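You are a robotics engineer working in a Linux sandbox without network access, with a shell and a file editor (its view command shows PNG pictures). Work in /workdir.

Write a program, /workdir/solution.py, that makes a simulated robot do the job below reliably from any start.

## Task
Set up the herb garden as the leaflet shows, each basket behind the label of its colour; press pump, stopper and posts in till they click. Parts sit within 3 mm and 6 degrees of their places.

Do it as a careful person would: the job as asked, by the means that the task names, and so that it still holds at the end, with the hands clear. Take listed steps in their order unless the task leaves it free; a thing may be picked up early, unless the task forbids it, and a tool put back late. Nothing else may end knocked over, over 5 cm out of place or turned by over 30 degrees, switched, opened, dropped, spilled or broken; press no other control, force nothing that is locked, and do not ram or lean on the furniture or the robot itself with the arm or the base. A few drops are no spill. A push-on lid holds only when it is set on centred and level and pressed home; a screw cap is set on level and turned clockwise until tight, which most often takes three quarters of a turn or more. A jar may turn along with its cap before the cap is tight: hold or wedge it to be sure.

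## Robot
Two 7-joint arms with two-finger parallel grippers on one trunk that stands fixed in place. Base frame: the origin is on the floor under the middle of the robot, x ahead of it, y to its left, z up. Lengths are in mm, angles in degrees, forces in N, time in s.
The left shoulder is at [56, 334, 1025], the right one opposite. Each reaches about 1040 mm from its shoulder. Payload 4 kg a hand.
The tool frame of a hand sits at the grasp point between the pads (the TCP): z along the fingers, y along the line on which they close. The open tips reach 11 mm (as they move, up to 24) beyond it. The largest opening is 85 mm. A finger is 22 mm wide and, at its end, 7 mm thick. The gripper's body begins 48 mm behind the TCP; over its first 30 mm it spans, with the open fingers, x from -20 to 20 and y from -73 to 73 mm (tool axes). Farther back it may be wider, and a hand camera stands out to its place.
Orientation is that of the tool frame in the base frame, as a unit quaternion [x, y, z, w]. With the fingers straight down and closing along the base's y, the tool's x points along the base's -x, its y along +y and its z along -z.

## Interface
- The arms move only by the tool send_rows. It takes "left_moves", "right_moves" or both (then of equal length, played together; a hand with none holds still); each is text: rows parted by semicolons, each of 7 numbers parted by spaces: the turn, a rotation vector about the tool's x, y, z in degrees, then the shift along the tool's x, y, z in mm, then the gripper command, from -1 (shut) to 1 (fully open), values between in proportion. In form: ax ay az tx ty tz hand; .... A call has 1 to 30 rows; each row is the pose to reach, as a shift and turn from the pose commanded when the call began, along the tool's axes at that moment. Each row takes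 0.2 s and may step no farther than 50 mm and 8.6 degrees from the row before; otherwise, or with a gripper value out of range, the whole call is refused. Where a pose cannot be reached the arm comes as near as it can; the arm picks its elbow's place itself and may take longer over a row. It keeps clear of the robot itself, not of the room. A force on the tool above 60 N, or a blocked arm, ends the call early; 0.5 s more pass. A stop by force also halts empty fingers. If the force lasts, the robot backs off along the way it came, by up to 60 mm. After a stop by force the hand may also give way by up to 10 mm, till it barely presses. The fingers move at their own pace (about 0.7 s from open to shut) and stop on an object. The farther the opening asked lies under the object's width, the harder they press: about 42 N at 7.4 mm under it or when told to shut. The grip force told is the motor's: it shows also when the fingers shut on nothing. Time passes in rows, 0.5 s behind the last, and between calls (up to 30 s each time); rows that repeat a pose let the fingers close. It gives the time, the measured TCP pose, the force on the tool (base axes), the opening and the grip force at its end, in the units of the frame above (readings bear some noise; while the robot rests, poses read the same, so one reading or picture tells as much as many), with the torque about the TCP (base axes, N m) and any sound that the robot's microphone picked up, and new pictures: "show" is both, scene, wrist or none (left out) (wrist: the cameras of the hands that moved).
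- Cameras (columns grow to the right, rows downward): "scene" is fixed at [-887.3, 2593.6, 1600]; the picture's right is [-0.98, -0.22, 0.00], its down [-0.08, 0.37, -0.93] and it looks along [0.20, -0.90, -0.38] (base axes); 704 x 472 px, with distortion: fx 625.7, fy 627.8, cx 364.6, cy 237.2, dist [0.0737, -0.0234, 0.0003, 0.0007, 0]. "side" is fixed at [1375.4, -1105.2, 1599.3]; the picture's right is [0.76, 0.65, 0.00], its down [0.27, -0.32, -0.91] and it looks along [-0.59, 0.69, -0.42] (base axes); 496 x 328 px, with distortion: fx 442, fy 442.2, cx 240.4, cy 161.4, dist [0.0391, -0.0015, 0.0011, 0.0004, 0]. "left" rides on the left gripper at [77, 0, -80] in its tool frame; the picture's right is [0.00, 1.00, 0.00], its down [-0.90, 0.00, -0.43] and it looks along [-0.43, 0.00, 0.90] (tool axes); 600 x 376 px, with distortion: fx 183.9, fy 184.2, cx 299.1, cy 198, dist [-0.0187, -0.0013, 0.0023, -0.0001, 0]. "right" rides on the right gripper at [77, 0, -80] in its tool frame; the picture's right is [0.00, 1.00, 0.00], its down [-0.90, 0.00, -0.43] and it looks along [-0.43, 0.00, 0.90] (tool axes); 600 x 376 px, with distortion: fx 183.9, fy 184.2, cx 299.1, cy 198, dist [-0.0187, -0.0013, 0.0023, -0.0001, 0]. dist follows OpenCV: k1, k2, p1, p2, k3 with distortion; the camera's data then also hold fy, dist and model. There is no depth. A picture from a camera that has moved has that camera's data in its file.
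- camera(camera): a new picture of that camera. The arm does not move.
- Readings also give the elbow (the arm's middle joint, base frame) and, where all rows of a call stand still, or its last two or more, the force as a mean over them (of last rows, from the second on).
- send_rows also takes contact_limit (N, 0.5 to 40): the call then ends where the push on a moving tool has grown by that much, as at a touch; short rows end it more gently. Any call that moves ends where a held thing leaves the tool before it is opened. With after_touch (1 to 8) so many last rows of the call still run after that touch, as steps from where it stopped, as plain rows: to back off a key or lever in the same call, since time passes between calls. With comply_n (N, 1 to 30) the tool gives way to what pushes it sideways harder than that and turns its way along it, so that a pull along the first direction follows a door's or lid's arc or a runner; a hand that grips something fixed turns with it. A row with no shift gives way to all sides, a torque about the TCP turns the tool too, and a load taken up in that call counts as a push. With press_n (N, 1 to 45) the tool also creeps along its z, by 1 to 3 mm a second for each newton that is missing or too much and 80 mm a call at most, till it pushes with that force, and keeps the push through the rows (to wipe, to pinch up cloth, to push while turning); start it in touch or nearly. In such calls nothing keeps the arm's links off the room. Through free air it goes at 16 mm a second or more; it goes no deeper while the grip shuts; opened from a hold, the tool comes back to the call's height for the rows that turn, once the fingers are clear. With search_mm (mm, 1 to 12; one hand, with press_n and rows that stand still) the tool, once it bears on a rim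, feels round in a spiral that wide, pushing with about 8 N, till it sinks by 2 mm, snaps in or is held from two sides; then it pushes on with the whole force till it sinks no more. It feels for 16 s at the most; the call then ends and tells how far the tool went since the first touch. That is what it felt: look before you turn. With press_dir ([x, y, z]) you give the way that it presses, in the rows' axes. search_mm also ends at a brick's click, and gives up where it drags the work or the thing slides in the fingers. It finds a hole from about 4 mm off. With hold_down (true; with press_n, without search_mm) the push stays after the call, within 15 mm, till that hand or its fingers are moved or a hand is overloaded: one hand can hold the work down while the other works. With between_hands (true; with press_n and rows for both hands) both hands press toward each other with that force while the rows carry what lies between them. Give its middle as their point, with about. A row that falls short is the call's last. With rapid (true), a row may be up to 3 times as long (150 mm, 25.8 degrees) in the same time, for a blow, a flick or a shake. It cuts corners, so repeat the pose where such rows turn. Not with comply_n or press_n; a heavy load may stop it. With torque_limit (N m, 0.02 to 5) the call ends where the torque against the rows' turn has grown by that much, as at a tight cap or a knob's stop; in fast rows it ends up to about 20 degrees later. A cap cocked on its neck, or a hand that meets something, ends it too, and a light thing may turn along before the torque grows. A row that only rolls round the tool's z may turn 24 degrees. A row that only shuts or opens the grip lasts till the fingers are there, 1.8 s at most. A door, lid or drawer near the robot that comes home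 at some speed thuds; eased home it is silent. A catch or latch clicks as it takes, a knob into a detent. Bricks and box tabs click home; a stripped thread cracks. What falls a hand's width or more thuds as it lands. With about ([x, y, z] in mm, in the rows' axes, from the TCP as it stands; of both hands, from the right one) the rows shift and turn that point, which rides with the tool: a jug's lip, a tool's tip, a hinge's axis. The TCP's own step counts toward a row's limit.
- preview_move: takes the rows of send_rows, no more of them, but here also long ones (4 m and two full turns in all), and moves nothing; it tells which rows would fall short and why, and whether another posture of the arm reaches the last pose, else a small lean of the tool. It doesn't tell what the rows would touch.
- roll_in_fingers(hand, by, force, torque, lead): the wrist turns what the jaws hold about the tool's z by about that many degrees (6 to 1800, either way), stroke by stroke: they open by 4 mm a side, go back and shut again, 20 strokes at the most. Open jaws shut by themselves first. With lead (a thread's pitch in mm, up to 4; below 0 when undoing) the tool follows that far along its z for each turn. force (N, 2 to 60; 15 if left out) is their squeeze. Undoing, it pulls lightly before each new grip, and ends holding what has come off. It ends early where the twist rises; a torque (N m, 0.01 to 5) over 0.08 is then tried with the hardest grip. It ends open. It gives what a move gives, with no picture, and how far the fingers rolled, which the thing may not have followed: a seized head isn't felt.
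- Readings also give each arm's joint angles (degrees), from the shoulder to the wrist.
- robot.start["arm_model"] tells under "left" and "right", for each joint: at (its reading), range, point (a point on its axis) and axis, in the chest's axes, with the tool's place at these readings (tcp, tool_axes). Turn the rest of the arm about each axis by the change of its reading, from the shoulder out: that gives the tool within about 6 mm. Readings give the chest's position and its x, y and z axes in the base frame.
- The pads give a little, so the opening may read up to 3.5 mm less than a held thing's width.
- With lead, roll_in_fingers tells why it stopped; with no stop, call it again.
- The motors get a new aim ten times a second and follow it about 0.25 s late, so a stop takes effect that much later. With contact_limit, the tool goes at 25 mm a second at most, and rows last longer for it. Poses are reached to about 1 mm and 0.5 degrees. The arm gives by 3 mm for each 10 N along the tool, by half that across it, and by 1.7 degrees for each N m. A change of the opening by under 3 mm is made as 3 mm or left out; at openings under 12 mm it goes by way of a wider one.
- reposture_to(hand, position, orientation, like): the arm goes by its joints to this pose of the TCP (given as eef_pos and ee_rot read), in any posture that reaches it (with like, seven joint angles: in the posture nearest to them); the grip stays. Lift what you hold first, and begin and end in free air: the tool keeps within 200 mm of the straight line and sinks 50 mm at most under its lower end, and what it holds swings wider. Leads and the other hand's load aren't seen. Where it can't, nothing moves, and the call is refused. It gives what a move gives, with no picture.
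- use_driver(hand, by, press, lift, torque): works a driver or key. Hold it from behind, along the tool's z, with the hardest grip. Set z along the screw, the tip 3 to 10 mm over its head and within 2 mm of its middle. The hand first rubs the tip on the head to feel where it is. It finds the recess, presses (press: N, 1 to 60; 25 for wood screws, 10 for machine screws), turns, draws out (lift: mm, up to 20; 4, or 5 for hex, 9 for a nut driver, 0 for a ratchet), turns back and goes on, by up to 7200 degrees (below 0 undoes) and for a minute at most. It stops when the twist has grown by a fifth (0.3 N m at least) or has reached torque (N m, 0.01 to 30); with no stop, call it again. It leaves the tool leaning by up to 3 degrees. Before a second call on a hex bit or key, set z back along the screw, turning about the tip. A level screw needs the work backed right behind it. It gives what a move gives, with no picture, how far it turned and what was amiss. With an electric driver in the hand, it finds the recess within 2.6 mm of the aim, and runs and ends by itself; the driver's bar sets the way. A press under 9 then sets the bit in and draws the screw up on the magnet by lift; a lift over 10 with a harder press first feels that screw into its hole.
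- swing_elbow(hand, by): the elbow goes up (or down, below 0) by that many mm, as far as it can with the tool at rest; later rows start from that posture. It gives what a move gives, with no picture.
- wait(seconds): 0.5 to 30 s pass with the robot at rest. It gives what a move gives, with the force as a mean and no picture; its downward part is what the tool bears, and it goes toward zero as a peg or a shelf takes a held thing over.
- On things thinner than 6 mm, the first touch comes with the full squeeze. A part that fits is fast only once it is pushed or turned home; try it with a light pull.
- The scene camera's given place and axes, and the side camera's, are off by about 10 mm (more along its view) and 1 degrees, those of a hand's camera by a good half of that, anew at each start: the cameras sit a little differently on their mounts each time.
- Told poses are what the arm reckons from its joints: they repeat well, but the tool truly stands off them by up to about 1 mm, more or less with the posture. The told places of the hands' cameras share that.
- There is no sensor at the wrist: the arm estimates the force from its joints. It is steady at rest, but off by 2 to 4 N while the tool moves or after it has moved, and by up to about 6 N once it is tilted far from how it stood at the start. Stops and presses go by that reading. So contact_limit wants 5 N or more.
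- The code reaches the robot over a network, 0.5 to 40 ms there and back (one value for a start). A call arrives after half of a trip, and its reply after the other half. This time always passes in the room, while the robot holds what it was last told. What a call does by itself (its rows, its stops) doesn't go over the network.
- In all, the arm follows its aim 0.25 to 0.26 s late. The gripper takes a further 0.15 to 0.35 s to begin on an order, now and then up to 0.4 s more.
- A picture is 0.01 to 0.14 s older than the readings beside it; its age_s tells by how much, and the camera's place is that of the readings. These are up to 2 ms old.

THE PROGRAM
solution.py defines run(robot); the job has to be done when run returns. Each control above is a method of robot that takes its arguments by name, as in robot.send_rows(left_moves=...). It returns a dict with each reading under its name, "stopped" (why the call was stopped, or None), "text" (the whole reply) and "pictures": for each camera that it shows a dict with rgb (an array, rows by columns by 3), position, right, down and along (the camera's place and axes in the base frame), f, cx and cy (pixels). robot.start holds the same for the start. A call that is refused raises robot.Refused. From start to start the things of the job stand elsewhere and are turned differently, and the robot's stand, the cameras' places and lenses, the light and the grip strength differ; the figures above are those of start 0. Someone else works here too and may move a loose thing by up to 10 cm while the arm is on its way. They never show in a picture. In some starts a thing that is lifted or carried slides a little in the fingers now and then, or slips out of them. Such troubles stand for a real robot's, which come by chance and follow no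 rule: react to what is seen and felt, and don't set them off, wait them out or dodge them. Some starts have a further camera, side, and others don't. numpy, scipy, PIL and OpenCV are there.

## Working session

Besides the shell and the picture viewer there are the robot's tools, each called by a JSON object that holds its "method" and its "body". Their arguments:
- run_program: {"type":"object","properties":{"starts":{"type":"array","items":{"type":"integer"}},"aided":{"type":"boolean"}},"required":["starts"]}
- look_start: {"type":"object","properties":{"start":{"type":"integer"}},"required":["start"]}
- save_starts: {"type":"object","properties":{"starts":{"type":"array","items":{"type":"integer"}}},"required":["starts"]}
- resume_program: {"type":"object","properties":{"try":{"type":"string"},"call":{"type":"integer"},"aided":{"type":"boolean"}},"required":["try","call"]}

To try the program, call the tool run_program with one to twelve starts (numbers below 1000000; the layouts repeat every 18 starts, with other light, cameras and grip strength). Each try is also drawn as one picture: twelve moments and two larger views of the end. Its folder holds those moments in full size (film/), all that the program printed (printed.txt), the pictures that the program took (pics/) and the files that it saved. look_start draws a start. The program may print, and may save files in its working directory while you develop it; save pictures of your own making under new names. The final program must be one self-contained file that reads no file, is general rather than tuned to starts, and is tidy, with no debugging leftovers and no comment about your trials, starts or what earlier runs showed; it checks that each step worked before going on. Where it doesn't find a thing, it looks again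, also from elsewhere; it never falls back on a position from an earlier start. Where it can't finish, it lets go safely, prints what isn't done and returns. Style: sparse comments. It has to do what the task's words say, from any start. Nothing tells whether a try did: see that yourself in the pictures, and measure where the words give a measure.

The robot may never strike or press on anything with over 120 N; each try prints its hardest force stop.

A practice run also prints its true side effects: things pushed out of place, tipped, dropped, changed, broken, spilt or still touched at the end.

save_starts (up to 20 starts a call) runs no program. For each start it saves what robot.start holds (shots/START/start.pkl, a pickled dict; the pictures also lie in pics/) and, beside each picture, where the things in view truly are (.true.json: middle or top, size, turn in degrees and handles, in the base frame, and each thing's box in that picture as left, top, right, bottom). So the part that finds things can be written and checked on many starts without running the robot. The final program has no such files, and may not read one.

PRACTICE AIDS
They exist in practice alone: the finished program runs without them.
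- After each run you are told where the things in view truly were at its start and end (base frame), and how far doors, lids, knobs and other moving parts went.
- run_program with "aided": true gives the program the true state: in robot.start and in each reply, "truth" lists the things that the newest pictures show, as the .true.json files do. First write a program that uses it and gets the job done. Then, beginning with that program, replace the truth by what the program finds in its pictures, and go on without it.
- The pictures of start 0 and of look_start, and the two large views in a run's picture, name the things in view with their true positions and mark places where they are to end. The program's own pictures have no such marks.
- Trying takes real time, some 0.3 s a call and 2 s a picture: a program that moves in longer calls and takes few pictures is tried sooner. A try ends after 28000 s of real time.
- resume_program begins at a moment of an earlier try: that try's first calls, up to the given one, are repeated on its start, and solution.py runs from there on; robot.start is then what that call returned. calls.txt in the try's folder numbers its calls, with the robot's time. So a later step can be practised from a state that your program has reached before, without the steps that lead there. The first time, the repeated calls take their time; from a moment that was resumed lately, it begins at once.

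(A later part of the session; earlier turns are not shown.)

View /workdir/tmp/m1.png

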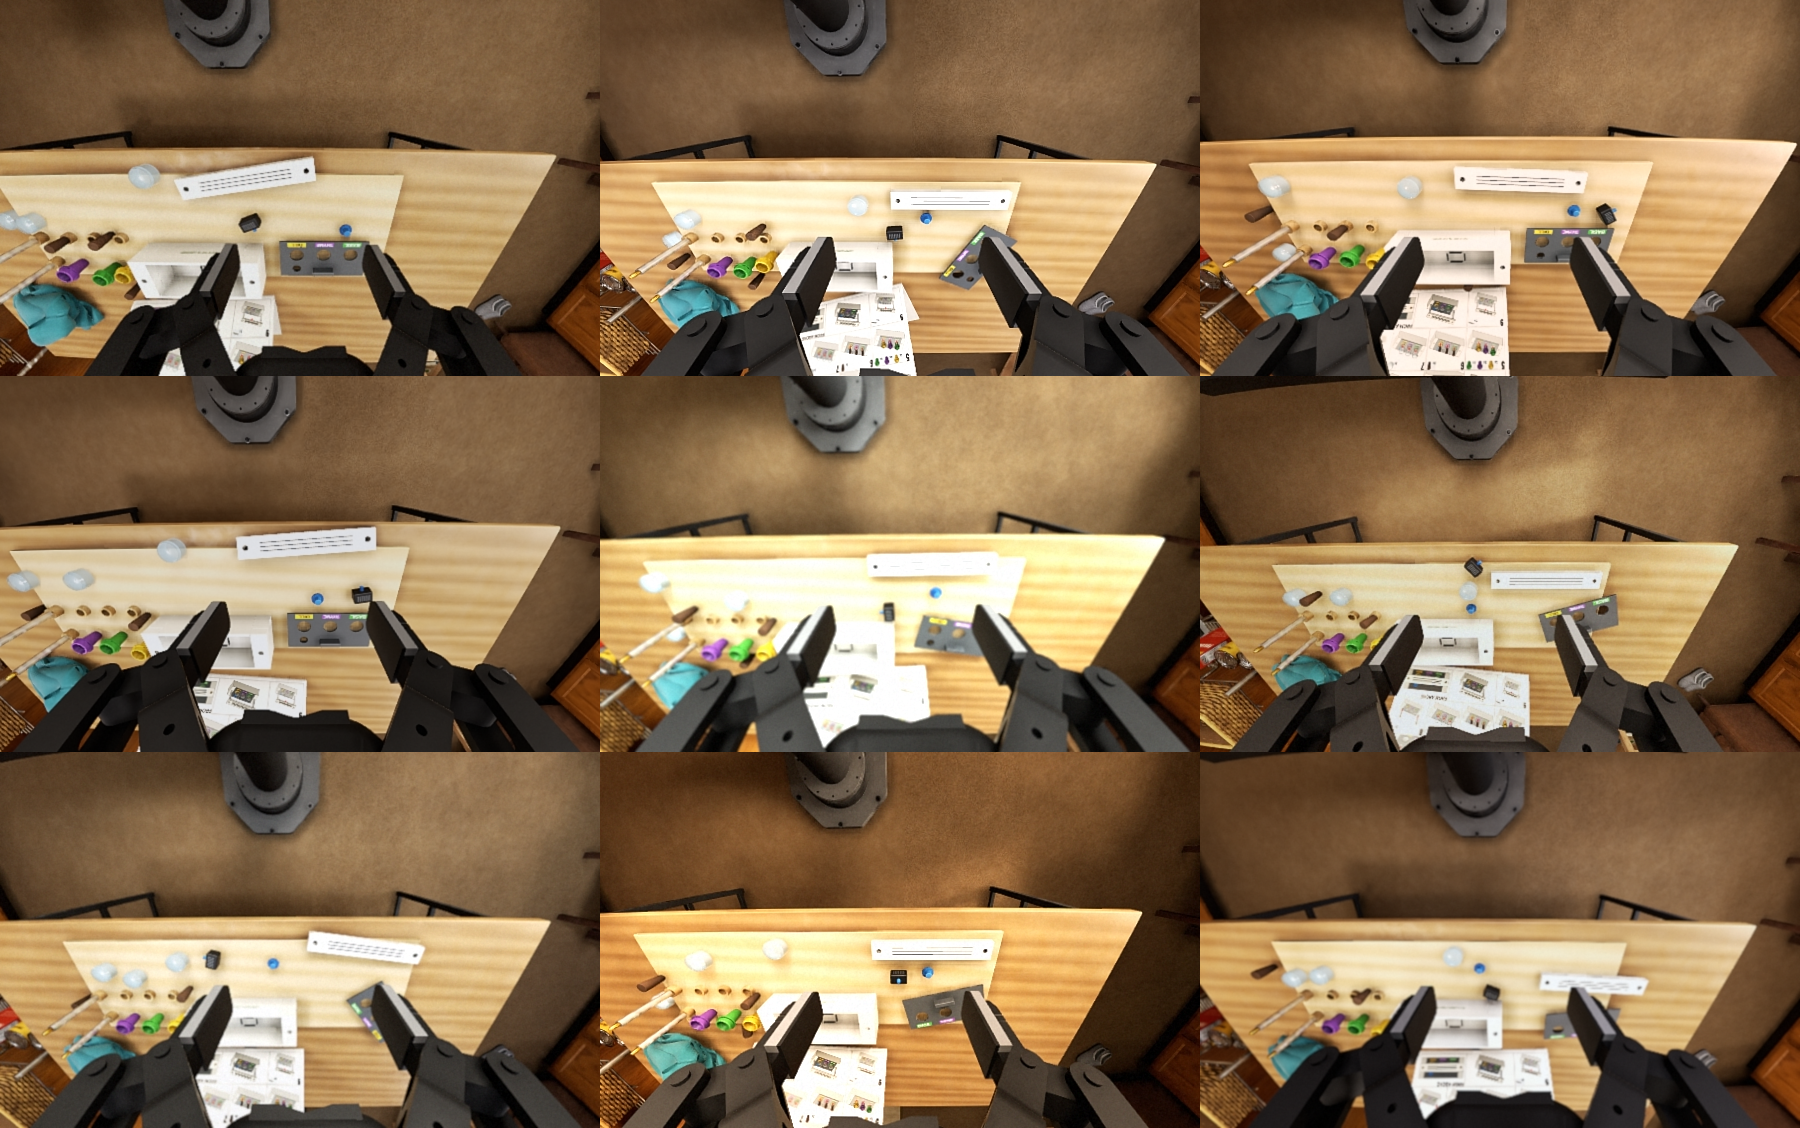

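View /workdir/tmp/m2.png

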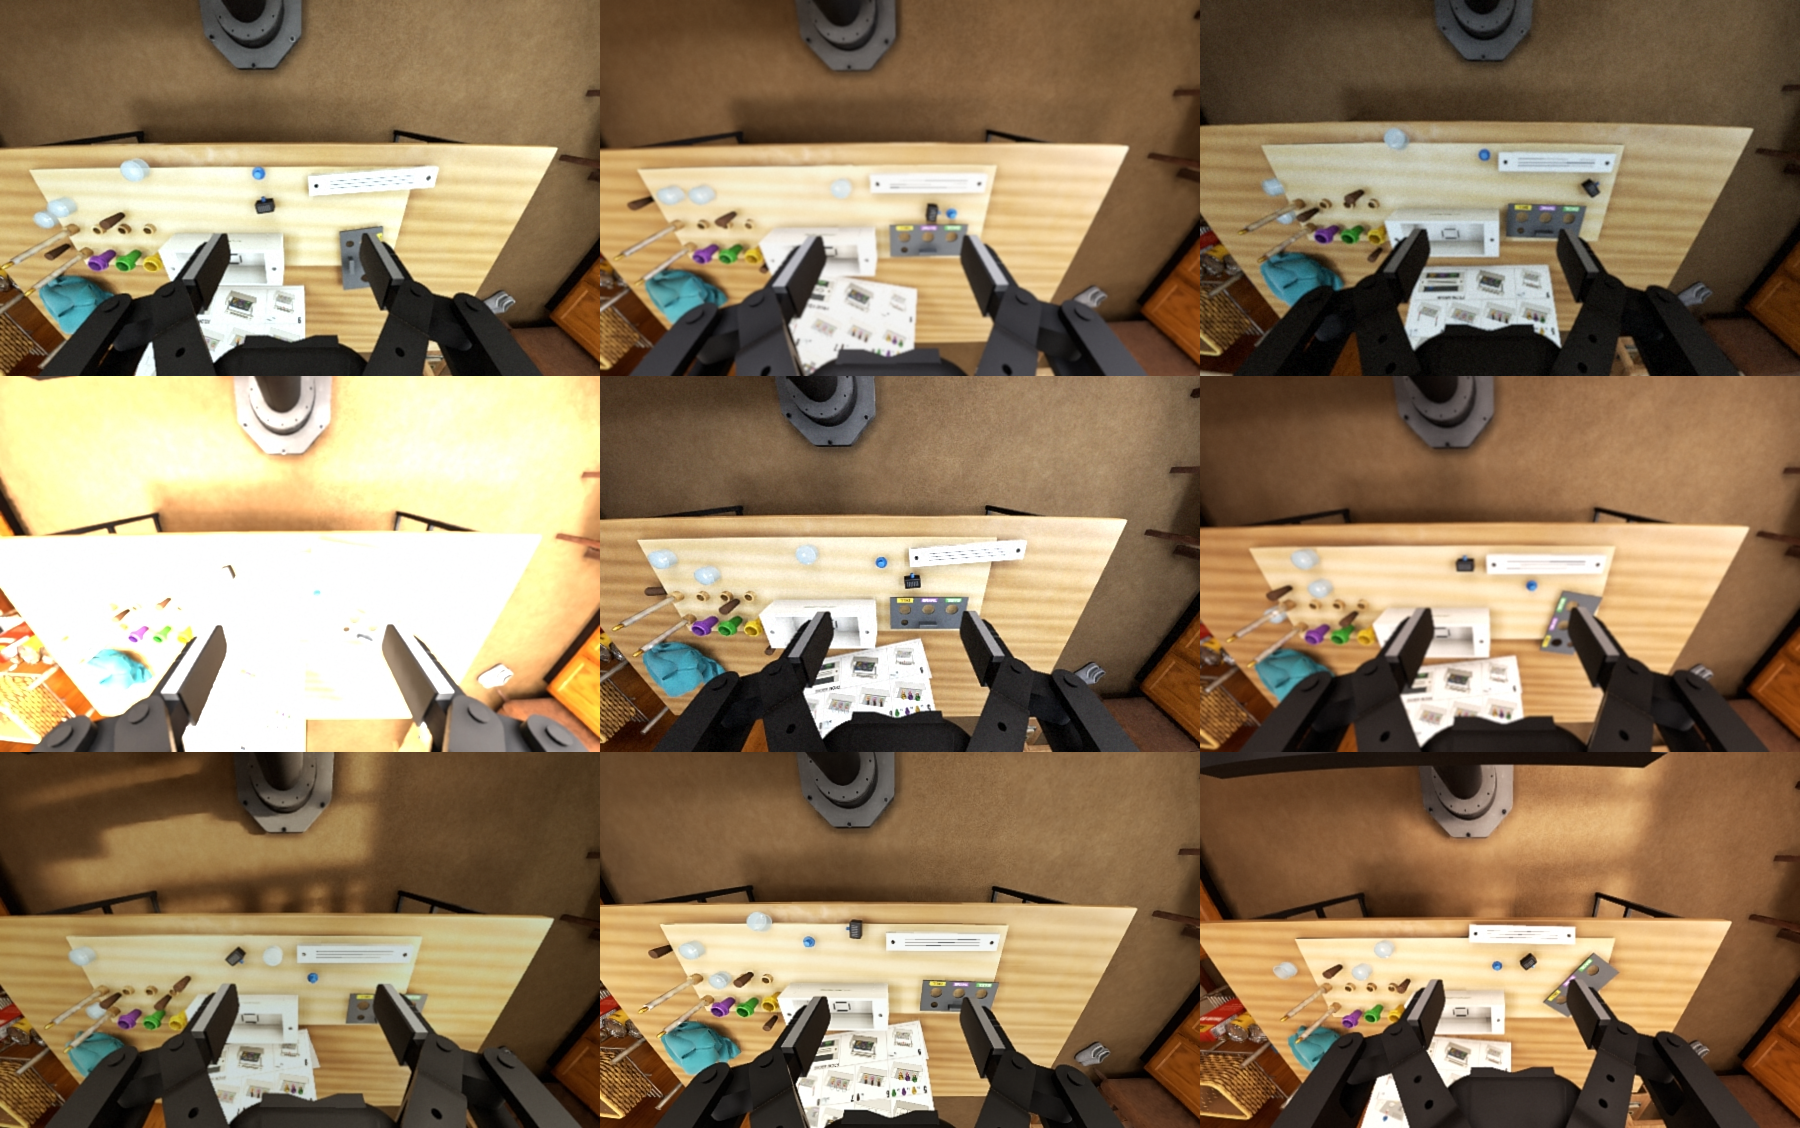

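```bash
mkdir -p /workdir/dev; cd /workdir; cat > dev/base0.py <<'E'
import numpy as np, pickle
from scipy.spatial.transform import Rotation as Rot
DOWN=np.array([[-1.,0,0],[0,1,0],[0,0,-1]])
def Rz(a): return Rot.from_euler('z',a,degrees=True).as_matrix()
def Ry(a): return Rot.from_euler('y',a,degrees=True).as_matrix()
def Rx(a): return Rot.from_euler('x',a,degrees=True).as_matrix()
class Bot:
    def __init__(s,robot):
        s.r=robot; s.last=robot.start; s.g={'left':1,'right':1}; s.n=0
    def pose(s,h):
        return np.array(s.last[h+'_eef_pos'],float),Rot.from_quat(s.last[h+'_ee_rot']).as_matrix()
    def move(s,h,p,R,g=None,step=40,**kw):
        if g is not None: s.g[h]=g
        for _ in range(3):
            p0,R0=s.pose(h)
            d=R0.T@(np.array(p,float)-p0); rv=np.degrees(Rot.from_matrix(R0.T@R).as_rotvec())
            n=int(max(np.linalg.norm(d)/step,np.linalg.norm(rv)/8,1)+0.999)
            rows=[' '.join('%.3f'%v for v in [*(rv*k/n),*(d*k/n),s.g[h]]) for k in range(1,min(n,30)+1)]
            s.last=s.r.send_rows(**{h+'_moves':';'.join(rows)},**kw)
            if n<=30 or s.last['stopped']: break
        p1,R1=s.pose(h)
        print(h,np.round(p,1),'err',np.round(p1-p,1),round(np.degrees(Rot.from_matrix(R1.T@R).magnitude()),2),s.last['stopped'],s.last[h+'_joint angles'],'F',s.last[h+'_wrist_force'],'w',s.last[h+'_gripper_width'])
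    def pic(s,h):
        r=s.r.camera(camera=h); s.n+=1
        pickle.dump(dict(pic=r['pictures'][h],pose=s.pose(h),truth=r.get('truth')),open('v%03d.pkl'%s.n,'wb'))
        return r
E
cat dev/base0.py > solution.py; cat >> solution.py <<'E'
def run(robot):
    b=Bot(robot)
    b.move('left',[760,150,1100],Ry(-35)@DOWN); r=b.pic('left'); print({k:v for k,v in r.items() if k not in('pictures',)})
    b.move('left',[900,150,1080],Ry(-35)@DOWN); b.pic('left')
    b.move('left',[900,80,1020],Ry(-35)@DOWN); b.pic('left')
    b.move('left',[900,220,1020],Ry(-35)@DOWN); b.pic('left')
    b.move('left',[860,220,920],Ry(-25)@DOWN); b.pic('left')
    b.move('left',[860,80,920],Ry(-25)@DOWN); b.pic('left')
    b.move('left',[780,135,900],DOWN); b.pic('left')
    b.move('left',[760,415,900],DOWN); b.pic('left')
    b.move('left',[760,415,810],DOWN); b.pic('left')
    b.move('left',[660,253,810],DOWN); b.pic('left')
    b.move('left',[560,253,850],DOWN); b.pic('left')
E
```

```text
(no output)
```

{"method": "run_program", "body": {"starts": [0], "aided": true}}

```text
start 0: the program ran to its end; ended at 21 s after 22 calls; force stops 0; side effects: none; picture: runs/002_start0/film.png
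truly, at the start (base frame, mm): grow deck middle [740.0, 415.0, 746.0], turned -90.0 degrees; basil basket middle [775.0, -112.0, 756.0], turned 5.0 degrees; peat plug middle [675.0, -82.0, 755.0], turned -13.0 degrees; clear dome middle [531.0, 56.0, 747.0], turned -124.0 degrees; thyme basket middle [765.0, -197.0, 756.0], turned -90.0 degrees; peat plug middle [850.0, -84.0, 743.0], turned -42.0 degrees; clear dome middle [640.0, -253.0, 747.0], turned -7.0 degrees; dill basket middle [765.0, -53.0, 756.0], turned -90.0 degrees; peat plug middle [685.0, -190.0, 755.0], turned -90.0 degrees; clear dome middle [639.0, -321.0, 735.0], turned 75.0 degrees; light bar middle [537.0, 251.0, 740.0], turned -81.0 degrees; water pump middle [639.0, 253.0, 745.0], turned 113.0 degrees; filler stopper middle [656.0, 460.0, 743.0], turned 152.0 degrees; lamp post middle [760.0, -263.0, 801.0], turned -90.0 degrees; lamp post middle [685.0, -263.0, 801.0], turned -90.0 degrees; garden board middle [670.0, 135.0, 735.0], turned -90.0 degrees
truly, at the end (base frame, mm): grow deck middle [740.0, 415.0, 746.0], turned -90.0 degrees; basil basket middle [775.0, -112.0, 756.0], turned 5.0 degrees; peat plug middle [675.0, -82.0, 755.0], turned -13.0 degrees; clear dome middle [531.0, 56.0, 747.0], turned -124.0 degrees; thyme basket middle [765.0, -197.0, 756.0], turned -90.0 degrees; peat plug middle [850.0, -84.0, 743.0], turned -42.0 degrees; clear dome middle [640.0, -253.0, 747.0], turned -7.0 degrees; dill basket middle [765.0, -53.0, 756.0], turned -90.0 degrees; peat plug middle [685.0, -190.0, 755.0], turned -90.0 degrees; clear dome middle [639.0, -321.0, 735.0], turned 75.0 degrees; light bar middle [537.0, 251.0, 740.0], turned -81.0 degrees; water pump middle [639.0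, 253.0, 745.0], turned 113.0 degrees; filler stopper middle [656.0, 460.0, 743.0], turned 152.0 degrees; lamp post middle [760.0, -263.0, 801.0], turned -90.0 degrees; lamp post middle [685.0, -263.0, 801.0], turned -90.0 degrees; garden board middle [670.0, 135.0, 735.0], turned -90.0 degrees
: 'dill basket', 'centre': [765.0, -53.0, 756.0], 'size': [45.0, 45.0, 49.0], 'yaw': -90.0, 'tilt': 0, 'foot_top_z': [732.0, 781.0]}, {'name': 'peat plug', 'centre': [685.0, -190.0, 755.0], 'size': [24.0, 24.0, 47.0], 'yaw': -90.0, 'tilt': 0, 'foot_top_z': [732.0, 779.0]}, {'name': 'clear dome', 'centre': [639.0, -321.0, 735.0], 'size': [45.0, 45.0, 30.0], 'yaw': 75.0, 'tilt': 0, 'foot_top_z': [720.0, 750.0]}, {'name': 'light bar', 'centre': [537.0, 251.0, 740.0], 'size': [270.0, 44.0, 16.0], 'yaw': -81.0, 'tilt': 0, 'foot_top_z': [732.0, 748.0]}, {'name': 'water pump', 'centre': [639.0, 253.0, 745.0], 'size': [40.0, 26.0, 36.0], 'yaw': 113.0, 'tilt': 90, 'foot_top_z': [732.0, 758.0]}, {'name': 'filler stopper', 'centre': [656.0, 460.0, 743.0], 'size': [28.0, 28.0, 23.0], 'yaw': 152.0, 'tilt': 0, 'foot_top_z': [732.0, 755.0]}, {'name': 'lamp post', 'centre': [760.0, -263.0, 801.0], 'size': [15.0, 15.0, 138.0], 'yaw': -90.0, 'tilt': 0, 'foot_top_z': [732.0, 870.0]}, {'name': 'lamp post', 'centre': [685.0, -263.0, 801.0], 'size': [15.0, 15.0, 138.0], 'yaw': -90.0, 'tilt': 0, 'foot_top_z': [732.0, 870.0]}, {'name': 'garden tank', 'centre': [754.0, 135.0, 764.0], 'size': [272.0, 110.0, 65.0], 'yaw': -90.0, 'tilt': 0, 'foot_top_z': [732.0, 797.0]}]}
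left [ 900  150 1080] err [-18.8   0.7   2.9] 0.72 None [14.6, 64.8, -49.1, 3.7, 58.4, 78.7, 163.6] F [-0.8, -1.9, -0.2] w 85.2
left [ 900   80 1020] err [-13.8  47.3  41. ] 0.68 None [16.7, 66.9, -48.2, 2.6, 58.4, 77.2, 162.0] F [-0.8, -1.2, -0.5] w 85.2
left [ 900  220 1020] err [-0.3  0.5  1.3] 0.2 None [0.0, 63.8, -55.0, 25.9, 61.2, 67.1, 157.1] F [0.1, -1.2, -0.3] w 85.2
left [860 220 920] err [0.8 0.4 2.1] 0.37 None [-2.6, 67.5, -55.3, 34.2, 60.8, 68.5, 153.1] F [-0.8, -1.5, 1.0] w 85.2
left [860  80 920] err [-1.4 -0.4 -2.3] 0.24 None [20.4, 76.8, -51.0, 1.2, 59.6, 79.3, 159.0] F [-0.9, -0.8, -0.2] w 85.2
left [780 135 900] err [ 77.3 -53.7  17.6] 24.38 None [19.9, 76.5, -51.1, 1.8, 59.3, 79.5, 158.9] F [0.2, -1.7, 0.2] w 85.2
left [760 415 900] err [-1.7 -1.  -0.4] 0.57 None [-13.7, 77.7, -101.1, 18.6, 97.0, 104.7, 174.9] F [0.7, -1.1, 0.5] w 85.2
left [760 415 810] err [0.2 0.9 0. ] 0.65 None [-17.1, 85.5, -101.1, 26.0, 97.4, 99.3, 171.1] F [1.0, -0.8, -0.6] w 85.2
left [660 253 810] err [ 0.9 -0.9 -0.3] 0.11 None [-19.1, 85.9, -98.5, 66.2, 89.7, 99.5, 132.5] F [1.0, -1.2, 0.3] w 85.2
left [560 253 850] err [-0.6 -0.8 -0.3] 0.11 None [-27.4, 78.3, -96.6, 88.9, 78.3, 96.8, 117.1] F [-0.4, -1.1, -0.7] w 85.2
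```

```bash
cd /workdir; ls runs/002_start0 runs/002_start0/*/ | head -80; cat runs/002_start0/calls.txt | cut -c1-150 | head -8; python3 -c "
from PIL import Image
import glob
fs=sorted(glob.glob('runs/002_start0/pics/*left.png'))
print(fs)
"
```

```text
runs/002_start0:
calls.txt
film
film.png
pics
printed.txt
solution.py
v001.pkl
v002.pkl
v003.pkl
v004.pkl
v005.pkl
v006.pkl
v007.pkl
v008.pkl
v009.pkl
v010.pkl
v011.pkl

runs/002_start0/film/:
00_0s.png
01_0s.png
02_5s.png
03_5s.png
04_5s.png
05_11s.png
06_11s.png
07_16s.png
08_16s.png
09_16s.png
10_21s.png
11_21s.png

runs/002_start0/pics/:
000_left.json
000_left.png
000_right.json
000_right.png
000_scene.json
000_scene.png
000_side.json
000_side.png
002_left.json
002_left.png
004_left.json
004_left.png
007_left.json
007_left.png
009_left.json
009_left.png
011_left.json
011_left.png
013_left.json
013_left.png
016_left.json
016_left.png
018_left.json
018_left.png
021_left.json
021_left.png
023_left.json
023_left.png
025_left.json
025_left.png
1 2.5 s send_rows
2 2.5 s camera
3 4.3 s send_rows
4 4.3 s camera
5 5.4 s send_rows
6 5.5 s camera
7 6.9 s send_rows
8 6.9 s camera
['runs/002_start0/pics/000_left.png', 'runs/002_start0/pics/002_left.png', 'runs/002_start0/pics/004_left.png', 'runs/002_start0/pics/007_left.png', 'runs/002_start0/pics/009_left.png', 'runs/002_start0/pics/011_left.png', 'runs/002_start0/pics/013_left.png', 'runs/002_start0/pics/016_left.png', 'runs/002_start0/pics/018_left.png', 'runs/002_start0/pics/021_left.png', 'runs/002_start0/pics/023_left.png', 'runs/002_start0/pics/025_left.png']
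```

```bash
cd /workdir; cat > dev/mont.py <<'E'
import sys
from PIL import Image
# usage: mont.py out cols scale rot files...
out,cols,sc,rot=sys.argv[1],int(sys.argv[2]),float(sys.argv[3]),int(sys.argv[4])
ims=[Image.open(f).convert('RGB') for f in sys.argv[5:]]
ims=[i.rotate(rot).resize((int(i.width*sc),int(i.height*sc)),Image.LANCZOS) for i in ims]
w=max(i.width for i in ims);h=max(i.height for i in ims)
M=Image.new('RGB',(w*cols,h*((len(ims)+cols-1)//cols)))
for k,i in enumerate(ims): M.paste(i,(w*(k%cols),h*(k//cols)))
M.save(out)
E
P=runs/002_start0/pics; python3 dev/mont.py tmp/a.png 2 1.5 180 $P/004_left.png $P/007_left.png $P/009_left.png $P/011_left.png
```

```text
(no output)
```

View /workdir/tmp/a.png

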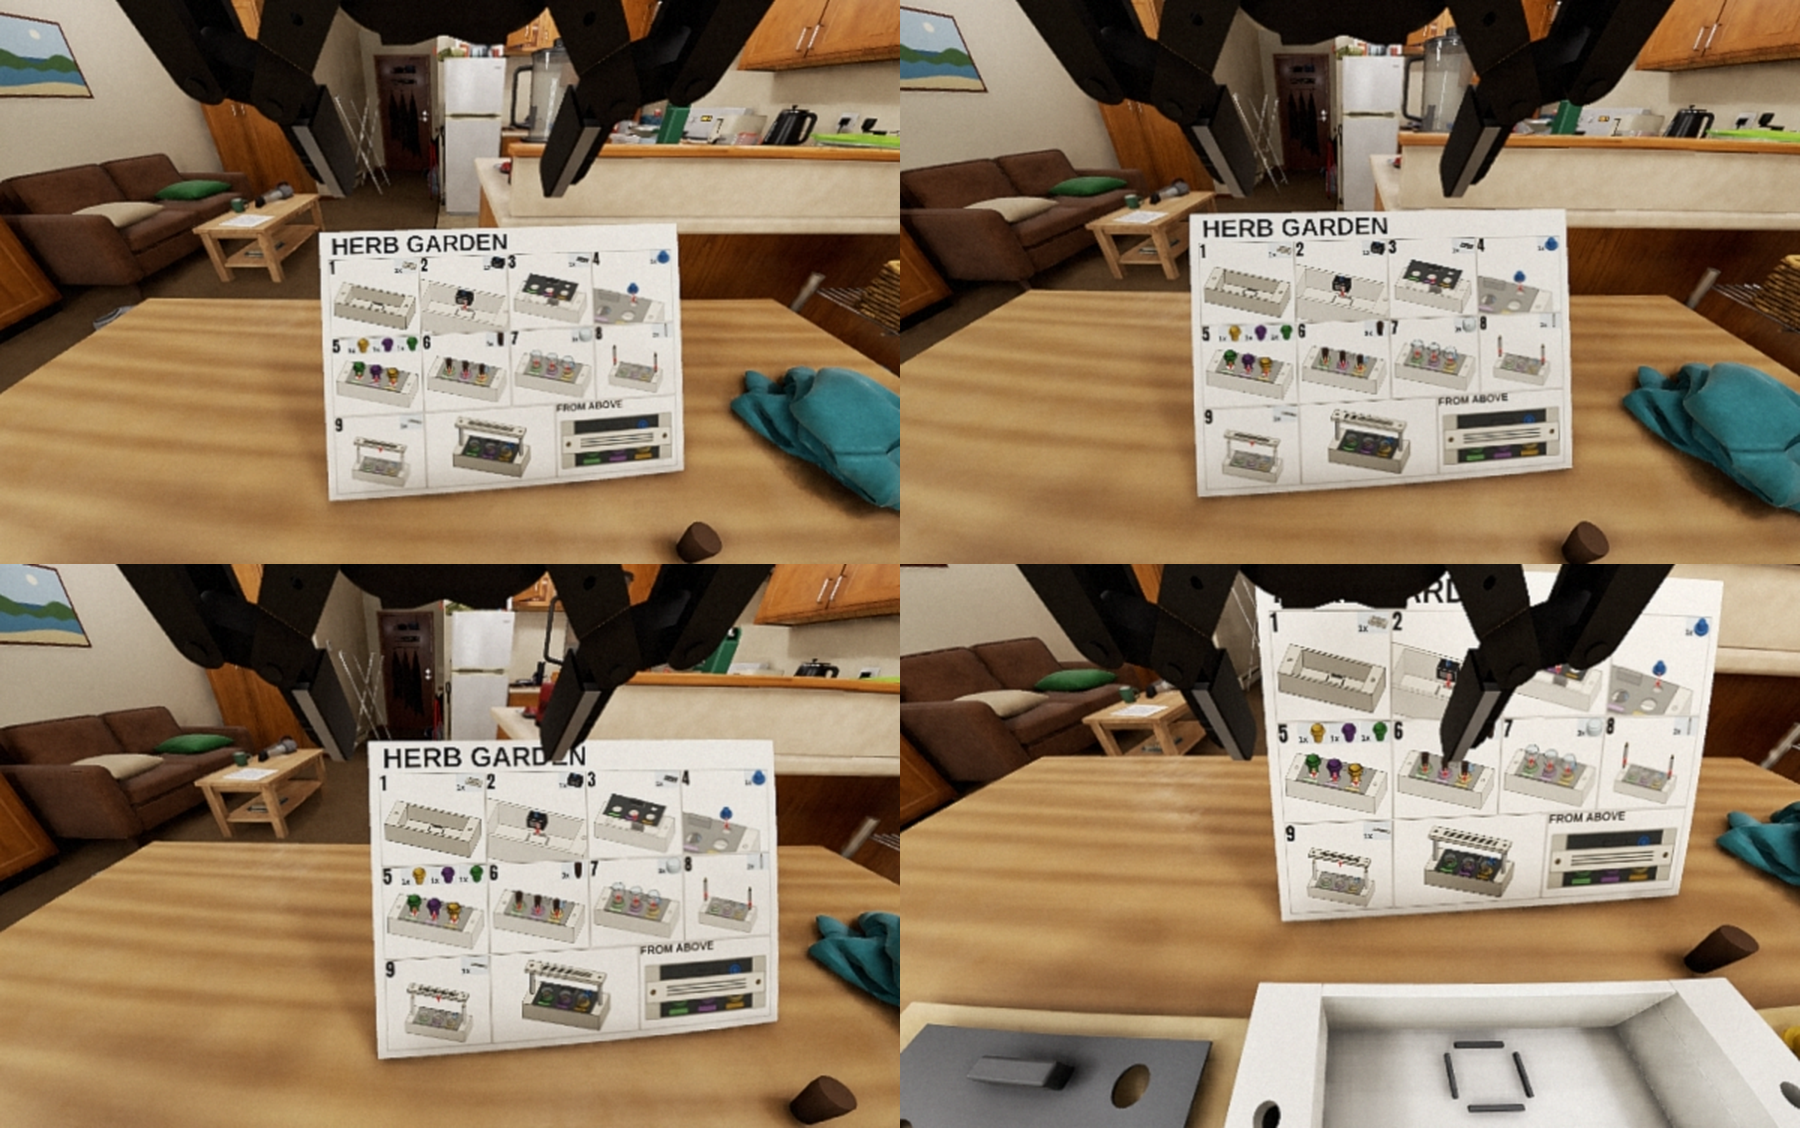

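```bash
cd /workdir; P=runs/002_start0/pics; python3 dev/mont.py tmp/a.png 2 1.5 180 $P/018_left.png $P/021_left.png $P/023_left.png $P/025_left.png
```

```text
(no output)
```

View /workdir/tmp/a.png

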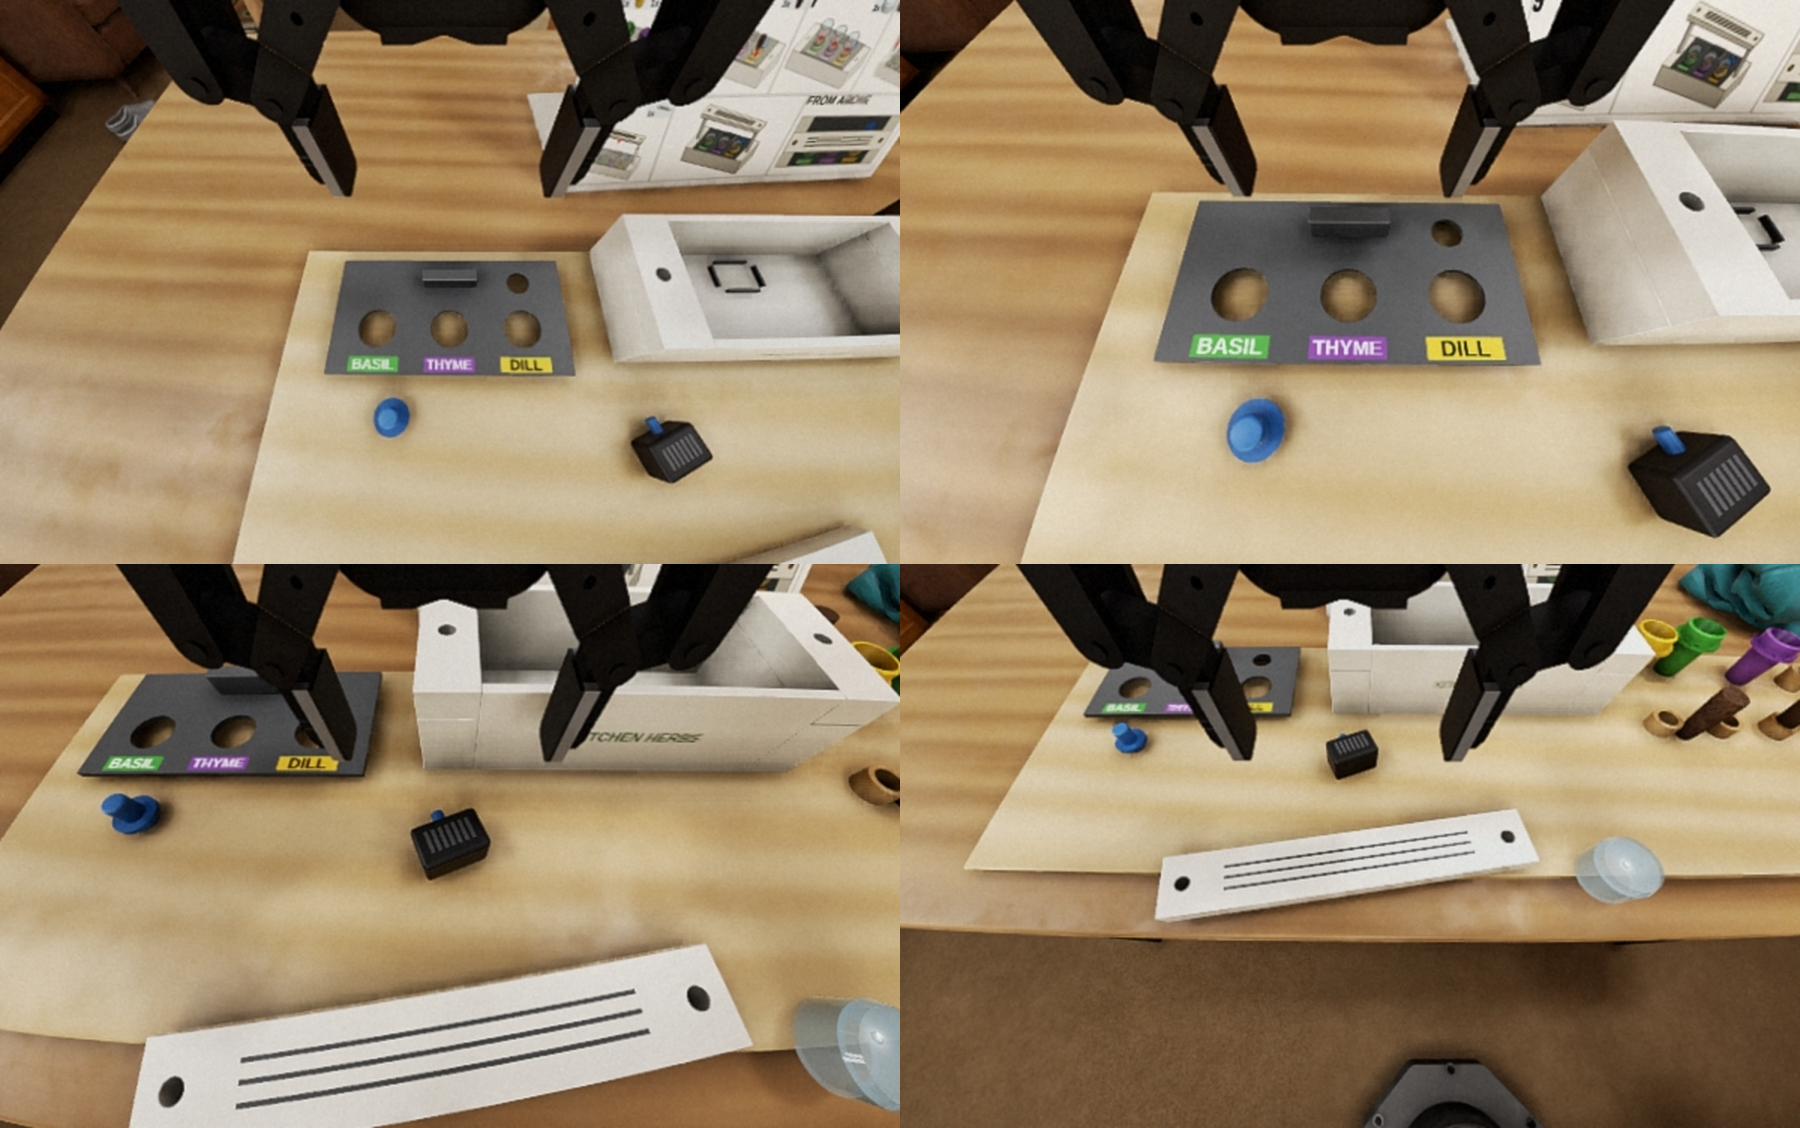

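```bash
cd /workdir; cat > dev/cu.py <<'E'
import numpy as np, cv2, json, pickle
from PIL import Image
def load(path):
    c=json.load(open(path+'.json')); c['rgb']=np.array(Image.open(path+'.png').convert('RGB')); return c
def KD(c): return np.array([[c['f'],0,c['cx']],[0,c['fy'],c['cy']],[0,0,1.]]),np.array(c['dist'],float)
def RC(c): return np.array([c['right'],c['down'],c['along']],float).T,np.array(c['position'],float)
def ray(c,uv):
    K,D=KD(c);R,C=RC(c)
    n=cv2.undistortPoints(np.array(uv,float).reshape(-1,1,2),K,D).reshape(-1,2)
    d=np.c_[n,np.ones(len(n))]@R.T
    return C,d/np.linalg.norm(d,axis=1)[:,None]
def tri(obs):
    A=np.zeros((3,3));b=np.zeros(3)
    for c,uv in obs:
        C,d=ray(c,uv);M=np.eye(3)-np.outer(d[0],d[0]);A+=M;b+=M@C
    return np.linalg.solve(A,b)
def onz(c,uv,z):
    C,d=ray(c,uv);return C+d*((z-C[2])/d[:,2])[:,None]
E
python3 -c "
import sys;sys.path.insert(0,'dev')
from cu import *
a=load('runs/002_start0/pics/004_left');b=load('runs/002_start0/pics/009_left')
f=lambda x,y:(599-x/1.5,375-y/1.5)
for p,q in [((320,233),(368,742)),((676,224),(773,740)),((329,500),(378,1058)),((684,471),(777,1021))]:
    print(tri([(a,f(*p)),(b,f(q[0],q[1]-564))]).round())
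import pickle
for s in range(18):
    st=pickle.load(open(f'shots/{s}/start.pkl','rb'))
    from scipy.spatial.transform import Rotation as Rot
    for h in('left','right'):
        c=st['pictures'][h];R=Rot.from_quat(st[h+'_ee_rot']).as_matrix();Rc,C=RC(c)
        print(s,h,(R.T@(C-st[h+'_eef_pos'])).round(1),Rot.from_matrix(R.T@Rc).as_euler('xyz',degrees=True).round(1),c['f'],c['fy'],c['cx'],c['cy'],c['dist'][:4],c['rgb'].shape[:2]) if s<7 or h=='left' else 0
"; python3 -c "import cv2,scipy,numpy;print(cv2.__version__,scipy.__version__,numpy.__version__)"; python3 -c "import torch" ; which gcc g++ cc
```

```text
[1063.  300.  985.]
[1082. -119.  986.]
[908. 288. 729.]
[ 936. -133.  723.]
0 left [ 77.    1.  -79.5] [-25.5   0.   90. ] 183.9 184.2 299.1 198.0 [-0.0187 -0.0013  0.0023 -0.0001] (376, 600)
0 right [ 75.8   0.8 -79.9] [-25.5   0.   90. ] 183.9 184.2 299.1 198.0 [-0.0187 -0.0013  0.0023 -0.0001] (376, 600)
1 left [ 76.8   1.  -79.5] [-25.6  -0.   90. ] 183.9 184.2 299.1 198.0 [-0.0187 -0.0013  0.0023 -0.0001] (376, 600)
1 right [ 75.9   0.2 -80. ] [-25.5  -0.1  90. ] 183.9 184.2 299.1 198.0 [-0.0187 -0.0013  0.0023 -0.0001] (376, 600)
2 left [ 77.    1.3 -79.2] [-25.6  -0.1  90. ] 183.9 184.2 299.1 198.0 [-0.0187 -0.0013  0.0023 -0.0001] (376, 600)
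2 right [ 75.6   0.5 -80.2] [-25.6  -0.1  90. ] 183.9 184.2 299.1 198.0 [-0.0187 -0.0013  0.0023 -0.0001] (376, 600)
3 left [ 77.5  -0.6 -79.3] [-25.5  -0.1  90.1] 183.9 184.2 299.1 198.0 [-0.0187 -0.0013  0.0023 -0.0001] (376, 600)
3 right [ 77.9   0.6 -80.1] [-25.4  -0.1  90.1] 183.9 184.2 299.1 198.0 [-0.0187 -0.0013  0.0023 -0.0001] (376, 600)
4 left [ 76.1   0.1 -79.4] [-25.5   0.1  90.1] 183.9 184.2 299.1 198.0 [-0.0187 -0.0013  0.0023 -0.0001] (376, 600)
4 right [ 75.9  -1.1 -80. ] [-25.5   0.1  90.1] 183.9 184.2 299.1 198.0 [-0.0187 -0.0013  0.0023 -0.0001] (376, 600)
5 left [ 76.3  -0.4 -79.4] [-25.4   0.   90.1] 183.9 184.2 299.1 198.0 [-0.0187 -0.0013  0.0023 -0.0001] (376, 600)
5 right [ 76.9  -1.1 -80. ] [-25.3   0.1  90. ] 183.9 184.2 299.1 198.0 [-0.0187 -0.0013  0.0023 -0.0001] (376, 600)
6 left [ 76.3  -0.4 -79.7] [-25.5   0.1  89.9] 183.9 184.2 299.1 198.0 [-0.0187 -0.0013  0.0023 -0.0001] (376, 600)
6 right [ 76.8  -1.1 -80. ] [-25.4  -0.   89.9] 183.9 184.2 299.1 198.0 [-0.0187 -0.0013  0.0023 -0.0001] (376, 600)
7 left [ 76.2   0.7 -79.5] [-25.5   0.   90. ] 183.9 184.2 299.1 198.0 [-0.0187 -0.0013  0.0023 -0.0001] (376, 600)
8 left [ 76.    0.2 -79.5] [-25.5   0.1  89.9] 183.9 184.2 299.1 198.0 [-0.0187 -0.0013  0.0023 -0.0001] (376, 600)
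9 left [ 76.6   0.7 -79.5] [-25.5   0.1  89.9] 183.9 184.2 299.1 198.0 [-0.0187 -0.0013  0.0023 -0.0001] (376, 600)
10 left [ 77.4   0.9 -79.1] [-25.5   0.   90.1] 183.9 184.2 299.1 198.0 [-0.0187 -0.0013  0.0023 -0.0001] (376, 600)
11 left [ 76.8  -0.9 -79.6] [-25.6   0.1  90. ] 183.9 184.2 299.1 198.0 [-0.0187 -0.0013  0.0023 -0.0001] (376, 600)
12 left [ 76.7  -1.  -79.6] [-25.4  -0.   90.1] 183.9 184.2 299.1 198.0 [-0.0187 -0.0013  0.0023 -0.0001] (376, 600)
13 left [ 77.1  -0.8 -79.4] [-25.5  -0.   90.1] 183.9 184.2 299.1 198.0 [-0.0187 -0.0013  0.0023 -0.0001] (376, 600)
14 left [ 76.4  -0.4 -79.5] [-25.5  -0.   90. ] 183.9 184.2 299.1 198.0 [-0.0187 -0.0013  0.0023 -0.0001] (376, 600)
15 left [ 76.3  -1.  -79.4] [-25.5  -0.   90. ] 183.9 184.2 299.1 198.0 [-0.0187 -0.0013  0.0023 -0.0001] (376, 600)
16 left [ 76.4  -0.6 -79.5] [-25.5  -0.   90. ] 183.9 184.2 299.1 198.0 [-0.0187 -0.0013  0.0023 -0.0001] (376, 600)
17 left [ 77.6   1.  -79.9] [-25.6   0.   90. ] 183.9 184.2 299.1 198.0 [-0.0187 -0.0013  0.0023 -0.0001] (376, 600)
4.12.0 1.16.1 2.3.5Traceback (most recent call last):
  File "<string>", line 1, in <module>
    import torch
ModuleNotFoundError: No module named 'torch'
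which: no gcc in (/usr/local/sbin:/usr/local/bin:/usr/sbin:/usr/bin:/sbin:/bin)
which: no g++ in (/usr/local/sbin:/usr/local/bin:/usr/sbin:/usr/bin:/sbin:/bin)
which: no cc in (/usr/local/sbin:/usr/local/bin:/usr/sbin:/usr/bin:/sbin:/bin)
```

```bash
cd /workdir; cat dev/base0.py > solution.py; cat >> solution.py <<'E'
def ori(yaw,tilt): return Rz(yaw)@Ry(-tilt)@DOWN
def camat(b,h,c,yaw,tilt):
    R=ori(yaw,tilt); b.move(h,np.array(c)-R@[77,0,-80],R); b.pic(h)
def run(robot):
    b=Bot(robot)
    b.move('left',[700,250,1100],ori(0,40))
    camat(b,'left',[935,150,985],0,72)
    camat(b,'left',[935,50,985],-15,75)
    camat(b,'left',[880,200,905],0,65)
    camat(b,'left',[880,50,905],-15,70)
    b.move('left',[750,200,1000],ori(0,30))
    camat(b,'left',[690,135,900],0,20)
    camat(b,'left',[740,135,900],0,25)
    camat(b,'left',[700,230,900],-35,20)
    camat(b,'left',[570,253,810],0,20)
    camat(b,'left',[580,330,810],-50,20)
    camat(b,'left',[570,400,790],30,35)
    camat(b,'left',[660,415,850],0,0)
    camat(b,'left',[690,480,850],-40,10)
    camat(b,'left',[460,56,800],0,20)
    b.move('left',[500,400,1000],ori(0,0))
    b.move('right',[550,-200,1050],ori(0,15)); b.pic('right')
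    camat(b,'right',[600,-130,900],0,10)
    camat(b,'right',[660,-130,850],0,25)
    camat(b,'right',[560,-110,810],0,40)
    camat(b,'right',[520,-280,830],0,40)
    b.move('right',[550,-280,1000],ori(0,30))
    camat(b,'right',[620,-263,930],0,30)
    camat(b,'right',[700,-420,880],70,30)
E
```

```text
(no output)
```

{"method": "run_program", "body": {"starts": [0]}}

```text
start 0: the program ran to its end; ended at 50 s after 44 calls; force stops 0; side effects: hg dome0 on the floor; picture: runs/003_start0/film.png
truly, at the start (base frame, mm): grow deck middle [740.0, 415.0, 746.0], turned -90.0 degrees; basil basket middle [775.0, -112.0, 756.0], turned 5.0 degrees; peat plug middle [675.0, -82.0, 755.0], turned -13.0 degrees; clear dome middle [531.0, 56.0, 747.0], turned -124.0 degrees; thyme basket middle [765.0, -197.0, 756.0], turned -90.0 degrees; peat plug middle [850.0, -84.0, 743.0], turned -42.0 degrees; clear dome middle [640.0, -253.0, 747.0], turned -7.0 degrees; dill basket middle [765.0, -53.0, 756.0], turned -90.0 degrees; peat plug middle [685.0, -190.0, 755.0], turned -90.0 degrees; clear dome middle [639.0, -321.0, 735.0], turned 75.0 degrees; light bar middle [537.0, 251.0, 740.0], turned -81.0 degrees; water pump middle [639.0, 253.0, 745.0], turned 113.0 degrees; filler stopper middle [656.0, 460.0, 743.0], turned 152.0 degrees; lamp post middle [760.0, -263.0, 801.0], turned -90.0 degrees; lamp post middle [685.0, -263.0, 801.0], turned -90.0 degrees; garden board middle [670.0, 135.0, 735.0], turned -90.0 degrees
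truly, at the end (base frame, mm): grow deck middle [786.0, 527.0, 744.0], turned -93.0 degrees; basil basket middle [773.0, -117.0, 756.0], turned 5.0 degrees; peat plug middle [673.0, -86.0, 755.0], turned -13.0 degrees; clear dome middle [280.0, -926.0, 23.0], turned -102.0 degrees; thyme basket middle [763.0, -201.0, 756.0], turned -90.0 degrees; peat plug middle [850.0, -84.0, 743.0], turned -42.0 degrees; clear dome middle [638.0, -257.0, 747.0], turned -7.0 degrees; dill basket middle [763.0, -57.0, 756.0], turned -90.0 degrees; peat plug middle [683.0, -194.0, 755.0], turned -90.0 degrees; clear dome middle [639.0, -321.0, 735.0], turned 75.0 degrees; light bar middle [580.0, 360.0, 740.0], turned -120.0 degrees; water pump middle [666.0, 419.0, 745.0], turned 142.0 degrees; filler stopper middle [664.0, 483.0, 743.0], turned 125.0 degrees; lamp post middle [758.0, -267.0, 801.0], turned -90.0 degrees; lamp post middle [683.0, -267.0, 801.0], turned -90.0 degrees; teal gym shorts middle [959.0, -374.0, 754.0], its own corners (two of the hem, then the upper outer ends) [[913.0, -364.0, 721.0], [922.0, -494.0, 721.0], [1026.0, -493.0, 725.0], [1052.0, -345.0, 722.0]], the middle of its top edge [979.0, -450.0, 721.0], 18% lying open
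.7, 46.2, -52.0, 69.6, 56.8, 57.2, 134.3] F [-1.3, -1.6, -0.5] w 85.2
left [789.7 135.  851.2] err [-0.  -0.3  0.5] 0.33 None [1.6, 65.7, -48.1, 50.1, 57.1, 62.7, 137.9] F [-1.3, -0.9, 0.7] w 85.2
left [843.6 135.  860. ] err [ 0.6  1.  -1. ] 0.4 None [4.8, 69.6, -46.7, 38.6, 58.2, 62.1, 143.1] F [-0.1, -2.1, 0.2] w 85.2
left [781.7 172.8 851.2] err [-0.6 -1.3  0.7] 0.37 None [-13.6, 76.0, -80.5, 54.5, 75.0, 70.3, 175.2] F [-0.5, -2.6, 0.5] w 85.2
left [669.7 253.  761.2] err [10.9 -3.6 32.9] 3.32 None [-11.2, 51.8, -34.4, 92.8, 64.8, 32.0, 118.6] F [1.4, -8.0, 39.0] w 80.0
left [644.1 253.6 761.2] err [  7.4 -15.2   8.8] 5.14 stopped in row 7 (left hand): the arm was blocked; the commanded pose is now the measured one [-35.7, 93.5, -97.9, 89.9, 93.9, 74.7, 172.6] F [-1.5, 0.1, 3.0] w 88.0
left [664.4 454.5 768.6] err [  3.8 -13.4   7.3] 3.47 None [-45.4, 93.8, -92.3, 105.2, 128.2, 89.2, 93.5] F [-4.3, -13.5, 12.7] w 85.6
left [737. 415. 770.] err [ 4.5  3.5 -1.8] 1.79 None [-22.9, 87.5, -93.1, 39.0, 91.1, 94.3, 162.1] F [1.1, -12.4, 10.8] w 85.6
left [758.7 422.3 784.6] err [-12.1   3.  -17.1] 28.56 None [-25.6, 88.0, -94.4, 43.7, 92.8, 91.8, 174.3] F [2.7, -8.3, 2.3] w 85.6
left [559.7  56.  751.2] err [ 2.4 15.1  4.4] 2.76 None [-6.7, 89.4, -91.1, 99.8, 108.7, 90.8, 84.9] F [6.7, 10.8, 4.8] w 84.8
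left [ 500  400 1000] err [  5.  -13.8   5.4] 2.64 None [-47.9, 56.8, -98.8, 87.0, 58.3, 99.9, 137.8] F [1.2, -0.9, -1.3] w 85.2
right [ 550 -200 1050] err [ 0.4 -0.1  0.6] 0.26 None [58.3, 24.4, 61.0, 88.2, -22.6, 65.1, -175.6] F [0.4, 0.3, 0.7] w 85.2
right [ 689.7 -130.   834.6] err [-1.2  0.4 -0.7] 0.29 None [41.1, 59.1, 51.0, 67.1, -46.0, 63.0, -171.8] F [-1.1, 0.4, 0.1] w 85.2
right [ 763.6 -130.   810. ] err [-0.4 -0.2  0.6] 0.53 None [41.0, 62.5, 49.4, 69.3, -52.2, 43.7, -167.6] F [0.9, 1.1, -1.4] w 85.2
right [ 670.4 -110.   798.2] err [ 0.6  0.7 -1.2] 0.65 None [32.9, 48.0, 7.0, 103.1, -64.3, -15.5, -142.0] F [0.9, 2.0, -1.7] w 85.2
right [ 630.4 -280.   818.2] err [ 0.5 -0.7 -0.1] 0.16 None [-2.1, 40.4, -13.0, 120.2, -29.9, -23.3, -152.6] F [0.0, 2.1, -0.8] w 85.2
right [ 550 -280 1000] err [-0.3  0.7 -0.5] 0.23 None [53.9, 13.8, 55.6, 114.1, -21.9, 29.2, -165.6] F [0.4, -0.1, -1.0] w 85.2
right [ 726.7 -263.   899.2] err [ 1.  -0.7  0.2] 0.09 None [28.9, 42.4, 36.9, 88.3, -43.5, 30.9, -153.2] F [0.6, 0.4, -0.3] w 85.2
right [ 736.5 -319.7  849.2] err [-0.5 -0.3  0.1] 0.2 None [-13.3, 57.2, -2.4, 58.5, -31.1, 63.4, -83.9] F [-0.7, -1.5, 0.5] w 85.2
```

```bash
cd /workdir; P=runs/003_start0/pics; F=($(ls $P/*left.png | tail -n +2)); echo ${F[@]}; python3 dev/mont.py tmp/a.png 2 1.6 180 ${F[@]:0:4}
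```

```text
runs/003_start0/pics/003_left.png runs/003_start0/pics/006_left.png runs/003_start0/pics/008_left.png runs/003_start0/pics/010_left.png runs/003_start0/pics/014_left.png runs/003_start0/pics/016_left.png runs/003_start0/pics/018_left.png runs/003_start0/pics/021_left.png runs/003_start0/pics/023_left.png runs/003_start0/pics/026_left.png runs/003_start0/pics/028_left.png runs/003_start0/pics/030_left.png runs/003_start0/pics/033_left.png
```

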